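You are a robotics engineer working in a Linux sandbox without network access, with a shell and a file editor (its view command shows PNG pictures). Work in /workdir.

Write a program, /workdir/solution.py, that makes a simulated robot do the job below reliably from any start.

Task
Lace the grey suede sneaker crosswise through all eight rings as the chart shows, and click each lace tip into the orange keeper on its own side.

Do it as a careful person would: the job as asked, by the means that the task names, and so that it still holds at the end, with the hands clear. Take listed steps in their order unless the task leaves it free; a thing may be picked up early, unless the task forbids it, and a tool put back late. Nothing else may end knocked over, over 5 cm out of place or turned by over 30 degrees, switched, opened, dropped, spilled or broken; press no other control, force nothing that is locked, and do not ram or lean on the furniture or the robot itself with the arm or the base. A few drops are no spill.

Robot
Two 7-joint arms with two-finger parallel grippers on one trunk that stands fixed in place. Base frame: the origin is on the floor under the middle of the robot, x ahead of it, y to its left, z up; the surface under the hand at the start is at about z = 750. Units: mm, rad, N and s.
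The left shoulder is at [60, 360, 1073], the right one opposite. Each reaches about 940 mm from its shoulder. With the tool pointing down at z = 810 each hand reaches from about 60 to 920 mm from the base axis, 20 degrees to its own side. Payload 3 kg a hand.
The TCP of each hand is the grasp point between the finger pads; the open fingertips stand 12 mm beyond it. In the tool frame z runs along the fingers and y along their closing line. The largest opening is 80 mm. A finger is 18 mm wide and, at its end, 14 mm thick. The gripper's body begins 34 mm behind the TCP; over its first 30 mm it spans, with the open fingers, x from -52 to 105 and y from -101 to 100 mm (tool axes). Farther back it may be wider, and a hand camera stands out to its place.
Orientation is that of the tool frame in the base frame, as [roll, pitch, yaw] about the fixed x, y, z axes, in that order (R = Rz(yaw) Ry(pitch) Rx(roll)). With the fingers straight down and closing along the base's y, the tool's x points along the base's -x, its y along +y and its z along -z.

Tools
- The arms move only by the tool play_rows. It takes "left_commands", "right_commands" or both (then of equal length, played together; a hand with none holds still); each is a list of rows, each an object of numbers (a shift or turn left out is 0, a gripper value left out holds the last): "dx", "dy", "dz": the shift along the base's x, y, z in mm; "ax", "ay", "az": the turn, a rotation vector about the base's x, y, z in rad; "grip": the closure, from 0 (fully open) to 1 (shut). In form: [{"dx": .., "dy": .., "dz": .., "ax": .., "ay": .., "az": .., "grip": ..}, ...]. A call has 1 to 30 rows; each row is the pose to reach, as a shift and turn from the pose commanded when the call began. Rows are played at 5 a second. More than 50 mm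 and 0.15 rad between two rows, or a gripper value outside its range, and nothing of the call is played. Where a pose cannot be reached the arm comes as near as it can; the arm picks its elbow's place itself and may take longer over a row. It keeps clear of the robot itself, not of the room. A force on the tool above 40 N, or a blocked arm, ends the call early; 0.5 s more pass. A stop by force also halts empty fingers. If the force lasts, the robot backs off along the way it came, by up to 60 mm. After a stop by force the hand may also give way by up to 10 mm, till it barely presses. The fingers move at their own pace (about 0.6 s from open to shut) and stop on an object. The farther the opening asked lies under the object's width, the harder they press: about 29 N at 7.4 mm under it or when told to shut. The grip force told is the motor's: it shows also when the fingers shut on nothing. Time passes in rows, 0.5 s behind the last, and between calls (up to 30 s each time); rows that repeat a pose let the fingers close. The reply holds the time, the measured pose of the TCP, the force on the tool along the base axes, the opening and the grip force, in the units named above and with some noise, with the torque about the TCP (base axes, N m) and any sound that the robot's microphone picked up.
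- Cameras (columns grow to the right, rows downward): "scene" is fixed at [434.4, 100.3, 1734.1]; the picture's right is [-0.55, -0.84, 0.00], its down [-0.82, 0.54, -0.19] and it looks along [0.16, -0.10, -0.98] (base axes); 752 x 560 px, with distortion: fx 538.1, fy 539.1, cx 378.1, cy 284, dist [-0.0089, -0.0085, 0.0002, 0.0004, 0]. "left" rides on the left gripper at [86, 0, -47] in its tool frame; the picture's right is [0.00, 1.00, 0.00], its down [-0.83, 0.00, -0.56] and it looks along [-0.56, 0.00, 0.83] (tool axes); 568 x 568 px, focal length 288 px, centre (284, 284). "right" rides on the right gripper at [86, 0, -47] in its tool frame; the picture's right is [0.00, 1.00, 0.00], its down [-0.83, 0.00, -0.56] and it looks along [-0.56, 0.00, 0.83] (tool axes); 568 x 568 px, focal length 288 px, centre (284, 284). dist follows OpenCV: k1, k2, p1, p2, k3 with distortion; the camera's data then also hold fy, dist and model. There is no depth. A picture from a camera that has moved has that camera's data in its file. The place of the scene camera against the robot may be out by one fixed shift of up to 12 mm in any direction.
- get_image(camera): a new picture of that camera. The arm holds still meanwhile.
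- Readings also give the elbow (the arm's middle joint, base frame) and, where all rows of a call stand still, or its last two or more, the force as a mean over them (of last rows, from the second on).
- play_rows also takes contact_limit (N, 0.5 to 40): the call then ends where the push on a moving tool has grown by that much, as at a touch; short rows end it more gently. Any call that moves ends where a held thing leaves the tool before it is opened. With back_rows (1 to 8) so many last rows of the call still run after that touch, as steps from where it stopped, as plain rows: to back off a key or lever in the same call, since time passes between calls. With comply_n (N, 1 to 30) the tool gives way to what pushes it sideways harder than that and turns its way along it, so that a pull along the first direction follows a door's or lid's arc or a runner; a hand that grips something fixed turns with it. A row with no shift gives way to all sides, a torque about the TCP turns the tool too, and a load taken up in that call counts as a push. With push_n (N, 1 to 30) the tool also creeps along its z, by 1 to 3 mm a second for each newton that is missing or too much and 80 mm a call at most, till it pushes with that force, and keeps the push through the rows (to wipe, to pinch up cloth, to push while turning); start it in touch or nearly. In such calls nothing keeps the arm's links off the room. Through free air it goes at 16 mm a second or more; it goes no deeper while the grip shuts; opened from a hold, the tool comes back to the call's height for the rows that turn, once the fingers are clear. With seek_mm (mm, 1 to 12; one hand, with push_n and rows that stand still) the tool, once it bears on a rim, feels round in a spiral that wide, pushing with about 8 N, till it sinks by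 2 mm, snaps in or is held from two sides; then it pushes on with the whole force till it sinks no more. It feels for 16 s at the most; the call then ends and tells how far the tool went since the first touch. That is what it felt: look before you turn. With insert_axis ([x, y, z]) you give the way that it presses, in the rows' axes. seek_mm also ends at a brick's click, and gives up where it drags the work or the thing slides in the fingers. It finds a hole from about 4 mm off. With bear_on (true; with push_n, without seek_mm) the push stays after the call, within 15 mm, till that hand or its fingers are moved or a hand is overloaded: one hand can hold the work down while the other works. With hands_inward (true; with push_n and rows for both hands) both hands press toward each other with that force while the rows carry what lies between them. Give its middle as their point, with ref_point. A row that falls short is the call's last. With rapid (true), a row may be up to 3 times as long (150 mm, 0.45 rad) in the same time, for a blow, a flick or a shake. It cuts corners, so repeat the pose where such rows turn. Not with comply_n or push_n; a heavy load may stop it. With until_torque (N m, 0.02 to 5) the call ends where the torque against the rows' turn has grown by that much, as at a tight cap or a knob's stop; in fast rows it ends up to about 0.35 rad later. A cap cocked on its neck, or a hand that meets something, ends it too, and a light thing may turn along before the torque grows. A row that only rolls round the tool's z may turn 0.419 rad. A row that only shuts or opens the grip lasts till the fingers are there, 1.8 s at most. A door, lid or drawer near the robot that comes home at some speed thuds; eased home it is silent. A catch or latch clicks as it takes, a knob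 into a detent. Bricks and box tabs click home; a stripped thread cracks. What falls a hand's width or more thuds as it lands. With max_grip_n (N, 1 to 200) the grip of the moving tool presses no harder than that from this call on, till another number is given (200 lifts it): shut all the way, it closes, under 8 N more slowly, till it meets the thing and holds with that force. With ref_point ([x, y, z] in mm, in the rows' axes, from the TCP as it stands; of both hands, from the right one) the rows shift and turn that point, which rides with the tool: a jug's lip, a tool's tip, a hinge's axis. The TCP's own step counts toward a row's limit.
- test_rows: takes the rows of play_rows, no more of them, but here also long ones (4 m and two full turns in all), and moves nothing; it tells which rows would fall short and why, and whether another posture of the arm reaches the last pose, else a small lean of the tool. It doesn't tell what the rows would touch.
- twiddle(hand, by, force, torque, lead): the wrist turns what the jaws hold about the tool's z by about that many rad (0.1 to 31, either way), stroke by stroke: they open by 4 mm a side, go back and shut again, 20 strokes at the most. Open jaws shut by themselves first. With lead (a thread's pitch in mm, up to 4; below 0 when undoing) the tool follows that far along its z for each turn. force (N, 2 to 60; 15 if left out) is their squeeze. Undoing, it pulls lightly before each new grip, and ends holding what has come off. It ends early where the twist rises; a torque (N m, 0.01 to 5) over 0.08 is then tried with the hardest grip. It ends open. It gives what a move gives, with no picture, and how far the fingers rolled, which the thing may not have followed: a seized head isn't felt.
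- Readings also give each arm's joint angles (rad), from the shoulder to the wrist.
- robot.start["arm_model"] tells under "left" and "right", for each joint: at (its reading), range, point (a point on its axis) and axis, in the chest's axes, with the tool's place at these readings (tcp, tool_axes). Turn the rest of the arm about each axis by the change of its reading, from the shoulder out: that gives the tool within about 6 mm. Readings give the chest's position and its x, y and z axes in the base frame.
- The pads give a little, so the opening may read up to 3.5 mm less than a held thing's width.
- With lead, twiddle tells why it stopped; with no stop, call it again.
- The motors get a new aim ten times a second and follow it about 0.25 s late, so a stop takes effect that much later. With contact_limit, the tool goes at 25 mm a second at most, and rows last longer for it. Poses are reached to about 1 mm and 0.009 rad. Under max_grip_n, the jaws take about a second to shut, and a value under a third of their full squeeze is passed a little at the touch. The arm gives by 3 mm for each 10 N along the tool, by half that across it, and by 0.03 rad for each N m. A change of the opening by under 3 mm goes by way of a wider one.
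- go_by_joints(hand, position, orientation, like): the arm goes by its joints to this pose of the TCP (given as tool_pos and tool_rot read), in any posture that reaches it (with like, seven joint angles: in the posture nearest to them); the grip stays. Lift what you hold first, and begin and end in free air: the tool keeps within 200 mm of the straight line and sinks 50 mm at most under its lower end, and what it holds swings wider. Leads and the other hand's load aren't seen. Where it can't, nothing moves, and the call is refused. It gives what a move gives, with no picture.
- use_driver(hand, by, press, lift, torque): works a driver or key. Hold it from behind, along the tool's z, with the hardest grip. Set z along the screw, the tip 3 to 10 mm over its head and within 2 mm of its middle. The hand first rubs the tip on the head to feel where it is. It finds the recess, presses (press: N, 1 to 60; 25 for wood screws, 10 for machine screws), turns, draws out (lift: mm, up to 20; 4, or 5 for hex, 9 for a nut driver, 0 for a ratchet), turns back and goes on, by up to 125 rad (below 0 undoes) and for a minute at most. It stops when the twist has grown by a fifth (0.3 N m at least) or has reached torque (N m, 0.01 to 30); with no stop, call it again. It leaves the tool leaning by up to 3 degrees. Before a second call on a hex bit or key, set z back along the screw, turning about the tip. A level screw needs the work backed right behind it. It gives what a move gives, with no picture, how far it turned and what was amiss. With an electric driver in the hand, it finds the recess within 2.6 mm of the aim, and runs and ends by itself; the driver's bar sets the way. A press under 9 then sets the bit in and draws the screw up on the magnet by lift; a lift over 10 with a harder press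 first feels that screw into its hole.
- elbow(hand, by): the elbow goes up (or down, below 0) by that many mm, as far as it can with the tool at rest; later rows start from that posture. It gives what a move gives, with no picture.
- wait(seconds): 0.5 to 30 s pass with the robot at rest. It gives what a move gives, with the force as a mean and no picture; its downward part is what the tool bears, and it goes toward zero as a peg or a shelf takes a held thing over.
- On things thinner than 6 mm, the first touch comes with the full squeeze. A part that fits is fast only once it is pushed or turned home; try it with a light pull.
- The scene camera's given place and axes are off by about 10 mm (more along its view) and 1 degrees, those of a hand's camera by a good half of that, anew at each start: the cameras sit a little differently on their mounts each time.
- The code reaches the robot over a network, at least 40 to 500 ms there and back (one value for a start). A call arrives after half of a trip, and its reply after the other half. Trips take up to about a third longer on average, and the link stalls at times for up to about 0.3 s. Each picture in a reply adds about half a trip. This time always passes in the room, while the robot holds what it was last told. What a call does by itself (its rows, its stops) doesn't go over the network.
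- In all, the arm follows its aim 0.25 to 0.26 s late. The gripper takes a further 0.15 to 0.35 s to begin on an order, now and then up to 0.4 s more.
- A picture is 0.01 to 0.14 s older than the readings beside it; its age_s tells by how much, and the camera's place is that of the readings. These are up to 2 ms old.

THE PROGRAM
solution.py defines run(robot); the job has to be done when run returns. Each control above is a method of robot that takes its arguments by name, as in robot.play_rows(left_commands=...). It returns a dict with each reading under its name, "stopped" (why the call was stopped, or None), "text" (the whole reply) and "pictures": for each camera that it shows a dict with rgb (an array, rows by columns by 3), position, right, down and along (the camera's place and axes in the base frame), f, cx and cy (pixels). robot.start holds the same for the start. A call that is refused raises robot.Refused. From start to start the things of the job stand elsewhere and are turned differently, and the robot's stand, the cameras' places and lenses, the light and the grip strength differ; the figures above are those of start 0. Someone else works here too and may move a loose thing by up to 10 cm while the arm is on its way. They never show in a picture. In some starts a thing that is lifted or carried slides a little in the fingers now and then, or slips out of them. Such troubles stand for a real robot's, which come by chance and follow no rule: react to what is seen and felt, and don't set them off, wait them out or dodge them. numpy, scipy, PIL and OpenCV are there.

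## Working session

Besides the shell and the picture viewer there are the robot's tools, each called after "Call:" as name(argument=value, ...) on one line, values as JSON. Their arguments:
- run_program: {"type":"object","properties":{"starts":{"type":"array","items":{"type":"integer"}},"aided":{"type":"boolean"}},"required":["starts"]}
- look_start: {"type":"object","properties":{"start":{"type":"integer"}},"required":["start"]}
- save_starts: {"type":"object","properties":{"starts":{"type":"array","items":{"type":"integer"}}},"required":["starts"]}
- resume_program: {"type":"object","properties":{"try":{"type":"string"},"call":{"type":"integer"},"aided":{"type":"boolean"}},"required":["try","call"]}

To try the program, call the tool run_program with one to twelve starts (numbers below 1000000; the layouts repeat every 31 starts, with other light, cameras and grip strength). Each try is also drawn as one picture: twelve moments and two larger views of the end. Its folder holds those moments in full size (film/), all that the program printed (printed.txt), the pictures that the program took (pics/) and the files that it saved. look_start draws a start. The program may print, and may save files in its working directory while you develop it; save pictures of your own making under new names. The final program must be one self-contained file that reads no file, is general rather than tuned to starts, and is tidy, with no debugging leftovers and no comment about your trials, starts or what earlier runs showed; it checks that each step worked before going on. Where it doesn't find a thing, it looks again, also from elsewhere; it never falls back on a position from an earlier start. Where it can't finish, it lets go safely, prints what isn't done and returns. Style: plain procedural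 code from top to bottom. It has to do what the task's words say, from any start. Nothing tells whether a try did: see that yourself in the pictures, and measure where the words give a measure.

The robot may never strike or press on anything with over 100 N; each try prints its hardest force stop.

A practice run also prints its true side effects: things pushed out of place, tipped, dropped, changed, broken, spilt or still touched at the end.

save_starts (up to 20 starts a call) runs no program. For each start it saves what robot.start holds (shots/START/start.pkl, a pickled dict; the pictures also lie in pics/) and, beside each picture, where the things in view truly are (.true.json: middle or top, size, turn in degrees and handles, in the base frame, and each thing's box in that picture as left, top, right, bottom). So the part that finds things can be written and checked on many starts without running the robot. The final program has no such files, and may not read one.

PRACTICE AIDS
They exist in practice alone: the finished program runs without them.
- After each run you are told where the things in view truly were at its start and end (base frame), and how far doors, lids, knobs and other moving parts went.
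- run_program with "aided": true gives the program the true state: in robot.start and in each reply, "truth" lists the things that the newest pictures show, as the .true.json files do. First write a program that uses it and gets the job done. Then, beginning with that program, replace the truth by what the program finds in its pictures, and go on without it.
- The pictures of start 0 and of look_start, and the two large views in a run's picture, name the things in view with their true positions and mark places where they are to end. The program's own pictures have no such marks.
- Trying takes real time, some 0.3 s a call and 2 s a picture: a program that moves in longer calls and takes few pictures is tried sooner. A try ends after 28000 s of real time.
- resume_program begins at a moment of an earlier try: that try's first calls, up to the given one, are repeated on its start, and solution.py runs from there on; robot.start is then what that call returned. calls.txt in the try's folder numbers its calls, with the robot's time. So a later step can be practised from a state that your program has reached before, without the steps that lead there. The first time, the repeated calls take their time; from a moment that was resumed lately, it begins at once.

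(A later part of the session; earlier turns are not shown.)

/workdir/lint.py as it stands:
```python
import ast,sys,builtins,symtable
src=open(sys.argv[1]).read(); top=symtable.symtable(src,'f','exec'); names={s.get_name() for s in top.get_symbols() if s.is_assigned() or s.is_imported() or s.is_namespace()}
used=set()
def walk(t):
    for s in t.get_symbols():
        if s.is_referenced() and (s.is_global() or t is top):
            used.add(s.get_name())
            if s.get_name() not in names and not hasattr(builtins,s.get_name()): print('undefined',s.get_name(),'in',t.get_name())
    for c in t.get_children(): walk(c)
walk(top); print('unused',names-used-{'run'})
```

View /tmp/m.png

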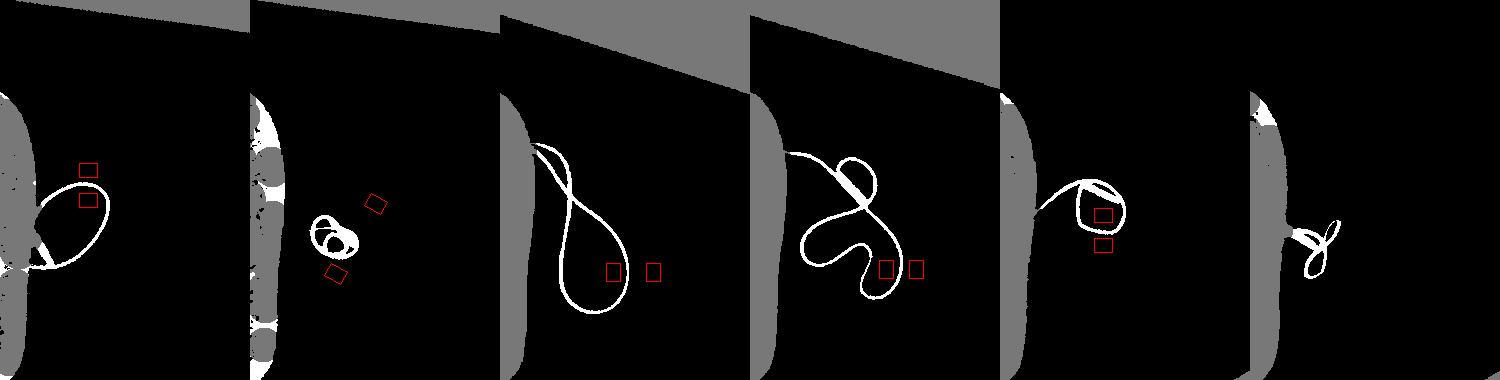

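```bash
cd /workdir && cat mk.sh && ./mk.sh - && wc -l p1.py p2.py p3.py spy.py solution.py && python3 lint.py solution.py | tail -5 && cat p1.py
```

```text
#!/bin/bash
# mk.sh xfile [run call]
cd /workdir
{ cat p1.py p2.py; [ -f p3.py ] && sed 's/^def run(robot)/def main(robot)/' p3.py; 
if [ -n "$2" ]; then echo; echo "ST = $(python3 -c "
from off import *
st=states('runs/$2'); print(repr(st[max(k for k in st if k<=$3)]))")"; fi
[ "$1" != "-" ] && cat $1; cat spy.py; } > solution.py
python3 -c "import ast;ast.parse(open('solution.py').read())"
   489 p1.py
   729 p2.py
   129 p3.py
    76 spy.py
  1423 solution.py
  2846 total
unused {'restore', 'pickle'}
"""Lace the sneaker criss-cross and click both lace tips into the keeper.

One arm does the work. All planning is in the shoe's frame: its origin lies on the table under
the middle of the keeper, with axes toward the heel, to the left of that, and up. Lengths are mm.
"""
import itertools
import re
from types import SimpleNamespace

import cv2
import numpy as np
from scipy import ndimage
from scipy.optimize import least_squares
from scipy.spatial.transform import Rotation

HEEL, LEFT, UP = np.eye(3)
FINGERS_DOWN = np.diag([1.0, -1.0, -1.0])

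# The sneaker and its lace.
TABLE_HEIGHT = 750.0
KEEPER = np.array([0.0, 0.0, 125.0])
HOLE_OFFSET, HOLE_DEPTH = 13.0, 10.0
ROWS = np.array([[-126.0, 28.0, 66.0],  # where the lace leaves the toe bar, then the four rings
                 [-103.2, 28.0, 80.7], [-77.1, 28.0, 90.5], [-51.1, 28.0, 99.1], [-25.1, 28.0, 105.4]])
OUTLINE_ALONG = (-197, -182, -155, -126, -103, -50, -20, 0, 55, 92, 110)
OUTLINE_HALF_WIDTH = (1, 35, 48, 54, 56, 53, 47, 46, 46, 36, 1)
OUTLINE_TOP = (20, 40, 54, 68, 78, 96, 105, 108, 110, 116, 116)
TIP_LENGTH, TIP_RADIUS = 36.0, 2.5
END_LENGTH, ROW_LENGTH = 598.0, 68.0
SIDE_NAMES = {1: "left", -1: "right"}

# The robot.
PAD_HALF, FINGER_END, FINGER_THICKNESS = 9.0, 12.5, 14.0
CAMERA_MOUNT = np.array([86.0, 0.0, -47.0])
FLANGE_BACK, WRIST_OFFSET, WRIST_REACH = 207.0, 88.0, 705.0
TRAVEL_HEIGHT = 165.0
KEEPER_LEAN = 12.0
RING_DIP = 0.25
MOST_STEPS, MOST_MISHAPS = 90, 14


class Trouble(Exception):
    """A step did not go as planned."""


# ---------------------------------------------------------------- geometry

def unit(vector):
    return np.asarray(vector, float) / np.linalg.norm(vector)


def level(vector):
    return unit([vector[0], vector[1], 1e-9] * np.array([1, 1, 0]) + [1e-9, 0, 0])


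def about(axis, degrees):
    return Rotation.from_rotvec(unit(axis) * np.radians(degrees)).as_matrix()


def hand_axes(ahead, fingers=-UP):
    """Tool axes with x along `ahead` and the fingers as nearly along `fingers` as that allows."""
    x = unit(ahead)
    z = unit(fingers - x * np.dot(fingers, x))
    return np.column_stack([x, np.cross(z, x), z])


def row_point(row, side):
    return ROWS[row] * [1, side, 1]


def hole_point(side):
    return KEEPER + side * HOLE_OFFSET * LEFT


def make_tip(nose, axis):
    axis = unit(axis)
    return SimpleNamespace(nose=nose, axis=axis, middle=nose - TIP_LENGTH / 2 * axis, rear=nose - TIP_LENGTH * axis)


def grid(*ranges):
    return np.array(list(itertools.product(*ranges)), float)


def shoe_height(points):
    along, across = points[..., 0], np.abs(points[..., 1])
    half = np.interp(along, OUTLINE_ALONG, OUTLINE_HALF_WIDTH, left=1e-3, right=1e-3)
    height = np.interp(along, OUTLINE_ALONG, OUTLINE_TOP) * np.clip(1 - (across / half) ** 4, 0, 1) ** 0.4
    for u, v, z in ROWS[1:]:
        height = np.where((abs(along - u) < 9) & (abs(across - v) < 3), z + 9, height)
    return np.where((abs(along) < 10) & (across < 24), KEEPER[2], height)


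BODY = np.vstack([grid((-8, 0, 8), range(-100, 101, 5), (-34,)),
                  grid((-18, 18), range(-90, 91, 5), (-34,)),
                  grid((-26, 26), range(-100, 101, 5), (-46,)),
                  grid((-52, -42), range(-20, 21, 5), (-48, -85)),
                  grid((45, 60, 75, 90, 105), range(-20, 21, 5), (-40,)),
                  grid((105,), range(-20, 21, 5), (-75,))])


def body_room(position, axes, margin):
    """The least height of the hand's body over the table and the shoe, were it out by `margin` to a side."""
    points = position + BODY @ axes.T
    return np.min([points[:, 2] - shoe_height(points + shift) for shift in (margin * LEFT, -margin * LEFT)])


def body_is_clear(position, axes, margin=1.0):
    """Whether the hand's body stays off the table, the shoe and the chart behind the heel."""
    points = position + BODY @ axes.T
    return body_room(position, axes, margin) > margin / 2 and np.all(points[:, 0] + 0.6 * abs(points[:, 1]) < 200)


# ---------------------------------------------------------------- moving the arm

def pose(job):
    position = np.array(job.reading[job.hand + "_tool_pos"], float)
    axes = Rotation.from_euler("xyz", job.reading[job.hand + "_tool_rot"]).as_matrix()
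    return job.axes.T @ (position - job.origin), job.axes.T @ axes


def shoulder(job):
    return job.axes.T @ (job.shoulder - job.origin)


def lean_and_yaw(job, position, axes):
    """Split an orientation into its lean and its yaw, and tell how far the wrist is from its stops.

    The last joint cannot turn all the way round, so yaw is counted from the middle of its gap.
    """
    lean = np.cross(-UP, axes[:, 2])
    lean *= np.arctan2(np.linalg.norm(lean), -axes[2, 2]) / max(np.linalg.norm(lean), 1e-9)
    ahead = Rotation.from_rotvec(-lean).apply(axes[:, 0])
    outward = position - shoulder(job)
    gap = np.arctan2(outward[1], outward[0]) + np.radians(-45 if job.hand == "left" else 52)
    turned = (np.arctan2(ahead[1], ahead[0]) - gap) % (2 * np.pi)
    return lean, gap + turned, np.degrees(min(turned, 2 * np.pi - turned))


def wrist_distance(job, position, axes):
    flange = position - FLANGE_BACK * axes[:, 2] - shoulder(job)
    along = flange @ axes[:, 2]
    return np.hypot(along, np.linalg.norm(flange - along * axes[:, 2]) - WRIST_OFFSET)


def in_reach(job, position, axes):
    return wrist_distance(job, position, axes) < WRIST_REACH and lean_and_yaw(job, position, axes)[2] > 20


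def brought_in_reach(job, position, axes):
    while wrist_distance(job, position, axes) > WRIST_REACH:
        position = position + 5 * level(shoulder(job) - position)
    return position


def easy_axes(job, position, ahead, margin):
    """The hand pointing down, its camera as nearly toward `ahead` as keeps the last joint off its stops."""
    choices = [hand_axes(about(UP, turn) @ level(ahead)) for turn in sorted(range(-90, 91, 10), key=abs)]
    return next(axes for axes in choices if lean_and_yaw(job, position, axes)[2] > margin)


def listen(job, reading):
    job.heard += " ".join(re.findall(r"^heard:(.*)", reading["text"], re.MULTILINE))
    return reading


def heard_click(job):
    return bool(re.search("snap|click", job.heard))


def play(job, rows, **options):
    job.reading = listen(job, job.robot.play_rows(**{job.hand + "_commands": rows}, **options))
    return job.reading["stopped"]


def jaw_width(job):
    return job.reading[job.hand + "_grip_width"]


def holds_tip(job):
    return 2.6 < jaw_width(job) < 6


def holds_lace(job):
    return 0.7 < jaw_width(job) < 16


def set_opening(job, width):
    play(job, [{"grip": 1 - width / 80}])


def plan_path(job, stops, step):
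    position, axes = pose(job)
    path = []
    for target, target_axes in stops:
        lean, yaw, _ = lean_and_yaw(job, position, axes)
        target_lean, target_yaw, _ = lean_and_yaw(job, target, target_axes)
        turn = abs(target_yaw - yaw) + np.linalg.norm(target_lean - lean)
        count = int(np.ceil(max(np.linalg.norm(target - position) / step, turn / 0.125, 1)))
        for t in np.arange(1, count + 1) / count:
            tilted = Rotation.from_rotvec(lean + t * (target_lean - lean)).as_matrix()
            turned = about(UP, np.degrees(yaw + t * (target_yaw - yaw)))
            path.append((position + t * (target - position), tilted @ turned @ FINGERS_DOWN))
        position, axes = target, target_axes
    return path + path[-1:]


def travel(job, *stops, step=35.0, opening=None, may_stop=False, **options):
    """Move through the given (position, axes) poses; returns whether a touch ended the move early."""
    path = plan_path(job, stops, step)
    while path:
        position, axes = pose(job)
        rows, reached, last = [], [0], np.zeros(6)
        while reached[-1] < len(path) and len(rows) < 30:
            target, target_axes = path[reached[-1]]
            row = np.r_[job.axes @ (target - position), job.axes @ Rotation.from_matrix(target_axes @ axes.T).as_rotvec()]
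            if rows and np.linalg.norm(row[3:]) > 2.6:
                break
            parts = np.ceil(max(np.linalg.norm((row - last)[:3]) / 48, np.linalg.norm((row - last)[3:]) / 0.145, 1))
            last = last + (row - last) / parts
            rows.append(dict(zip(("dx", "dy", "dz", "ax", "ay", "az"), map(float, last))))
            reached.append(reached[-1] + int(parts == 1))
        if opening is not None:
            rows[0]["grip"], opening = 1 - opening / 80, None
        stopped = play(job, rows, **options) or ""
        if job.held is not None and not holds_tip(job):
            raise Trouble("the tip slipped out of the fingers")
        if "left the tool" in stopped:
            played = re.search(r"row (\d+)", stopped)
            path = path[reached[min(int(played.group(1)), len(rows)) if played else 1]:]
        elif stopped and may_stop:
            return True
        elif stopped:
            raise Trouble(f"the arm was stopped: {stopped}")
        elif np.linalg.norm(pose(job)[0] - position - job.axes.T @ last[:3]) > 25:
            raise Trouble("a pose was out of reach")
        else:
            path = path[reached[-1]:]
    return False


def settle(job, position, axes, point=np.zeros(3), tolerance=0.9):
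    """Repeat a pose until the given point of the tool is where it should be."""
    for _ in range(4):
        now, now_axes = pose(job)
        miss = np.linalg.norm(now + now_axes @ point - position - axes @ point)
        if miss < tolerance or miss < 3 and np.linalg.norm(job.reading[job.hand + "_force"]) > 3:
            break
        travel(job, (position, axes))
    if miss > 3:
        raise Trouble("the arm does not reach its pose")


def hop(job, position, axes, opening=None, height=None):
    """Go to a pose by way of a height at which the hand clears the shoe."""
    height = height or job.travel_height
    now, now_axes = pose(job)
    stops = [(position, axes)]
    if position[2] < height:
        stops.insert(0, (brought_in_reach(job, np.r_[position[:2], height], axes), axes))
    if now[2] < height - 10:
        stops.insert(0, (brought_in_reach(job, np.r_[now[:2], height], now_axes), now_axes))
    travel(job, *stops, opening=opening)


def unwind_shoulder(job):
    """Where the first and third joints have wound against each other, they cost reach: turn them back, well above the shoe."""
    angles = job.reading[job.hand + "_joint angles"]
    if min(abs(angles[0]), abs(angles[2])) > 0.9 and angles[0] * angles[2] < 0:
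        place = np.array([-60.0, 0.0, 340.0])
        hop(job, place, hand_axes(level(shoulder(job) - place)))
        job.reading = job.robot.go_by_joints(hand=job.hand, position=list(job.reading[job.hand + "_tool_pos"]),
                                             orientation=list(job.reading[job.hand + "_tool_rot"]), like=[0.3, 0.4, 0, 1.6, 0, 1.2, 0])


# ---------------------------------------------------------------- pictures

def as_view(job, picture):
    axes = job.axes.T @ np.column_stack([picture["right"], picture["down"], picture["along"]])
    red, green, blue = cv2.GaussianBlur(picture["rgb"].astype(np.float32), (0, 0), 0.6).transpose(2, 0, 1)
    return SimpleNamespace(red=red, green=green, blue=blue, axes=axes,
                           position=job.axes.T @ (np.array(picture["position"], float) - job.origin),
                           focal=np.array([picture["f"], picture.get("fy", picture["f"])], float),
                           centre=np.array([picture["cx"], picture["cy"]], float) - 0.5)


def remounted(view, mount):
    """The view as seen from where the hand camera truly sits: a shift and a turn in its own axes."""
    axes = view.axes @ Rotation.from_rotvec(mount[3:]).as_matrix()
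    return SimpleNamespace(**{**vars(view), "position": view.position + view.axes @ mount[:3], "axes": axes})


def look(job):
    return remounted(as_view(job, listen(job, job.robot.get_image(camera=job.hand))["pictures"][job.hand]), job.mount)


def project(view, points):
    seen = (np.asarray(points, float) - view.position) @ view.axes
    return seen[..., :2] / np.maximum(seen[..., 2:], 1e-3) * view.focal + view.centre


def pixels_per_mm(view, point):
    return view.focal[0] / max((point - view.position) @ view.axes[:, 2], 20.0)


def ray(view, pixel):
    return unit(view.axes @ np.r_[(pixel - view.centre) / view.focal, 1.0])


def at_height(view, pixel, height):
    direction = ray(view, pixel)
    return view.position + direction * (height - view.position[2]) / min(direction[2], -1e-3)


def sample(view, image, points, outside=0.0):
    pixels = project(view, points)
    return ndimage.map_coordinates(image.astype(np.float32), [pixels[..., 1], pixels[..., 0]], order=1, cval=outside)


def orange_mask(view):
    return (view.red > 1.55 * view.green) & (view.red > 2 * view.blue) & (view.green > 0.9 * view.blue) & (view.red > 45)


def table_mask(view):
    return (view.green > 1.08 * view.red + 1) & (view.green > 0.93 * view.blue) & (view.green > 18)


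def brass_mask(view, yellow=0.27):
    return (view.red - view.blue > yellow * view.red + 3) & (view.green > 0.68 * view.red) & (view.green < 1.2 * view.red)


# ---------------------------------------------------------------- finding the shoe

def move_frame(job, shift, degrees):
    turn = about(UP, degrees)
    job.origin, job.axes = job.origin + job.axes @ shift, job.axes @ turn
    for end in job.ends.values():
        end.tip = make_tip(turn.T @ (end.tip.nose - shift), turn.T @ end.tip.axis)


def spot_shoe(view):
    """Rough place and direction of the shoe: an orange block with the shoe's colours around it."""
    orange, table = orange_mask(view), table_mask(view)
    if table.mean() < 0.03:
        return None
    dark = (np.maximum(view.red, view.green) < 0.75 * np.median(view.green[table])) & ~table
    wood = (view.red > 1.1 * view.green) & (view.green > 1.1 * view.blue) & ~orange
    tongue = grid(range(-114, -24, 6), range(-24, 25, 6), (0,))
    tongue[:, 2] = 103 + 0.3 * tongue[:, 0]
    parts = [(dark, tongue), (dark, grid(range(-186, -162, 6), range(-18, 19, 6), (42,))),
             (wood, grid(range(36, 76, 6), range(-10, 11, 5), (75,))),
             (table, grid(range(-194, 107, 15), (-125, -105, 105, 125), (0,))),
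             (~table, grid(range(-164, -43, 8), (-44, 44), (25,)))]
    angles = np.arange(-180, 180, 2)
    turns = np.array([about(UP, angle).T for angle in angles])
    count, _, stats, centres = cv2.connectedComponentsWithStats(orange.astype(np.uint8))
    best, best_score = None, 0.68
    for i in range(1, count):
        keeper = at_height(view, centres[i], KEEPER[2] - 4)
        if 450 < stats[i, 4] / pixels_per_mm(view, keeper) ** 2 < 5000:
            foot = keeper * [1, 1, 0]
            scores = np.mean([sample(view, mask, foot + points @ turns).mean(1) for mask, points in parts], axis=0)
            if scores.max() > best_score:
                best, best_score = (foot, angles[scores.argmax()]), scores.max()
    return best


def keeper_holes(view):
    """Pixels of the keeper's two holes, from right to left, or None."""
    count, labels, stats, centres = cv2.connectedComponentsWithStats(orange_mask(view).astype(np.uint8))
    scale = pixels_per_mm(view, KEEPER)
    redness = view.red - (view.green + view.blue) / 2
    for i in range(1, count):
        if not 400 < stats[i, 4] / scale ** 2 < 6000:
            continue
        if np.linalg.norm(at_height(view, centres[i], KEEPER[2]) - KEEPER) > 130:
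            continue
        gaps, gap_count = ndimage.label(ndimage.binary_fill_holes(labels == i) & (labels != i))
        holes = []
        for gap in (gaps == j + 1 for j in range(gap_count)):
            if 15 < gap.sum() / scale ** 2 < 110 and redness[gap].min() < 0.3 * np.median(redness[labels == i]):
                near = ndimage.binary_dilation(gap, np.ones((5, 5)))
                orange = np.median(redness[ndimage.binary_dilation(near, np.ones((3, 3))) & ~near])
                weight = np.clip((0.8 * orange - redness) / (0.6 * orange), 0, 1) * near
                holes.append(np.array(ndimage.center_of_mass(weight)[::-1]))
        holes.sort(key=lambda pixel: at_height(view, pixel, KEEPER[2])[1])
        if len(holes) == 2:
            span = np.linalg.norm(at_height(view, holes[1], KEEPER[2]) - at_height(view, holes[0], KEEPER[2]))
            if abs(span - 2 * HOLE_OFFSET) < 5:
                return np.array(holes)
    return None


def last_hole(view, side):
    """Pixel of the one hole still open, or None: a dark or shining dot with orange most of the way round, as lace may cross it."""
    orange, scale = orange_mask(view), pixels_per_mm(view, KEEPER)
    if not orange.any():
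        return None
    circle = np.array([5.5 * about(UP, angle) @ HEEL for angle in range(0, 360, 15)])
    outside = grid((-6, 0, 6), (side * 24,), (0,))
    dark = np.maximum(view.red, view.green) < 0.45 * np.median(view.red[orange])
    for mask, least, most in ((dark, 8, 40), (~orange, 27, 70)):
        _, _, stats, centres = cv2.connectedComponentsWithStats(mask.astype(np.uint8), connectivity=4)
        for i in np.flatnonzero((stats[:, 4] > least * scale ** 2) & (stats[:, 4] < most * scale ** 2)):
            place = at_height(view, centres[i], KEEPER[2])
            ringed = sample(view, orange, place + circle).mean() > 0.6 and sample(view, orange, place + outside).mean() < 0.3
            if ringed and np.linalg.norm(place - KEEPER) < 130:
                return centres[i:i + 1]
    return None


def view_keeper(job, yaw=0, pitch=0, roll=0, back=130, aside=0, above=230):
    """Look down at the keeper, with the camera on the robot's side of the hand when yaw is 0."""
    upright = hand_axes(about(UP, yaw) @ level(shoulder(job)))
    axes = upright @ about([0, 1, 0], -pitch) @ about([1, 0, 0], roll)
    camera = KEEPER + upright @ [back, aside, -above]
    hop(job, brought_in_reach(job, camera - axes @ CAMERA_MOUNT, axes), axes, opening=80)
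    return look(job)


def fit_keeper(sightings, fit_mount):
    """Shift and turn of the keeper (and of the camera on its mount) that explain the holes seen."""
    def misfit(x):
        holes = KEEPER + x[:3] + np.outer([-HOLE_OFFSET, HOLE_OFFSET], about(UP, x[3]) @ LEFT)
        errors = [(project(remounted(view, x[4:]), holes) - pixels).ravel() for view, pixels in sightings]
        firmness = 0.15 if fit_mount else 1000.0
        return np.r_[np.concatenate(errors), firmness * x[4:7] / 5, firmness * x[7:] / 0.01, firmness * x[2] / 5]
    fit = least_squares(misfit, np.zeros(10), x_scale="jac")
    return fit.x, np.abs(fit.fun[:-7]).max()


def find_shoe(job):
    """Put the frame roughly on the shoe, from the hand camera or else from the scene camera."""
    for back, aside, above in ((150, 0, 260), (200, 120, 330), (200, -120, 330)):
        found = spot_shoe(view_keeper(job, back=back, aside=aside, above=above))
        if found:
            return move_frame(job, *found)
    park(job, job.hand)
    found = spot_shoe(as_view(job, job.robot.get_image(camera="scene")["pictures"]["scene"]))
    if not found:
        raise Trouble("the sneaker is not to be seen")
    return move_frame(job, *found)


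def calibrate(job):
    """Measure the keeper's holes from all round: that gives the shoe's frame and the camera's mount."""
    way = 1 if job.hand == "left" else -1
    stations = [(0, 25, 0, 110, 0, 120), (65 * way, 0, 20 * way, 70, -40 * way, 140), (65 * way, 0, 0, 70, 0, 130),
                (0, 0, 0, 130, 0, 210), (-65 * way, 0, -20 * way, 70, 40 * way, 140), (-65 * way, 0, 0, 70, 0, 130),
                (-110 * way, 0, 0, 70, 0, 140)]
    for _ in range(3):
        job.mount = np.zeros(6)
        find_shoe(job)
        views = [view_keeper(job, *station) for station in stations]
        sightings = [(view, pixels) for view in views if (pixels := keeper_holes(view)) is not None]
        if len(sightings) >= 6:
            fit, worst = fit_keeper(sightings, fit_mount=True)
            if worst < 1.5:
                job.mount = fit[4:]
                return move_frame(job, fit[:3], fit[3])
    raise Trouble("the keeper could not be measured")


def park(job, hand):
    """Draw an arm back beside its shoulder, clear of the table and of the other arm."""
    arm = SimpleNamespace(**{**vars(job), "hand": hand, "shoulder": shoulder_place(job.robot, hand)})
    place = arm.shoulder + [270, 160 if hand == "left" else -160, 80]
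    hop(arm, job.axes.T @ (place - job.origin), job.axes.T @ hand_axes([-1, 0, 0]), height=300)
    job.reading = arm.reading


def shoulder_place(robot, hand):
    chest = np.array(robot.start["chest position"], float)
    return chest + np.array(robot.start["arm_model"][hand]["point"][0]) @ np.array(robot.start["chest axes"])


def choose_arm(job):
    """Find the shoe in the scene picture, choose the arm for it and draw the other one back."""
    found = spot_shoe(as_view(job, job.robot.start["pictures"]["scene"]))
    if not found:
        park(job, "left")
        park(job, "right")
        found = spot_shoe(as_view(job, job.robot.get_image(camera="scene")["pictures"]["scene"]))
    if not found:
        raise Trouble("the sneaker is not to be seen")
    move_frame(job, *found)
    left, right = (np.linalg.norm((shoulder_place(job.robot, hand) - job.origin)[:2]) for hand in ("left", "right"))
    job.hand = "left" if left < max(815, right) else "right"
    job.shoulder = shoulder_place(job.robot, job.hand)
    park(job, "right" if job.hand == "left" else "left")
```

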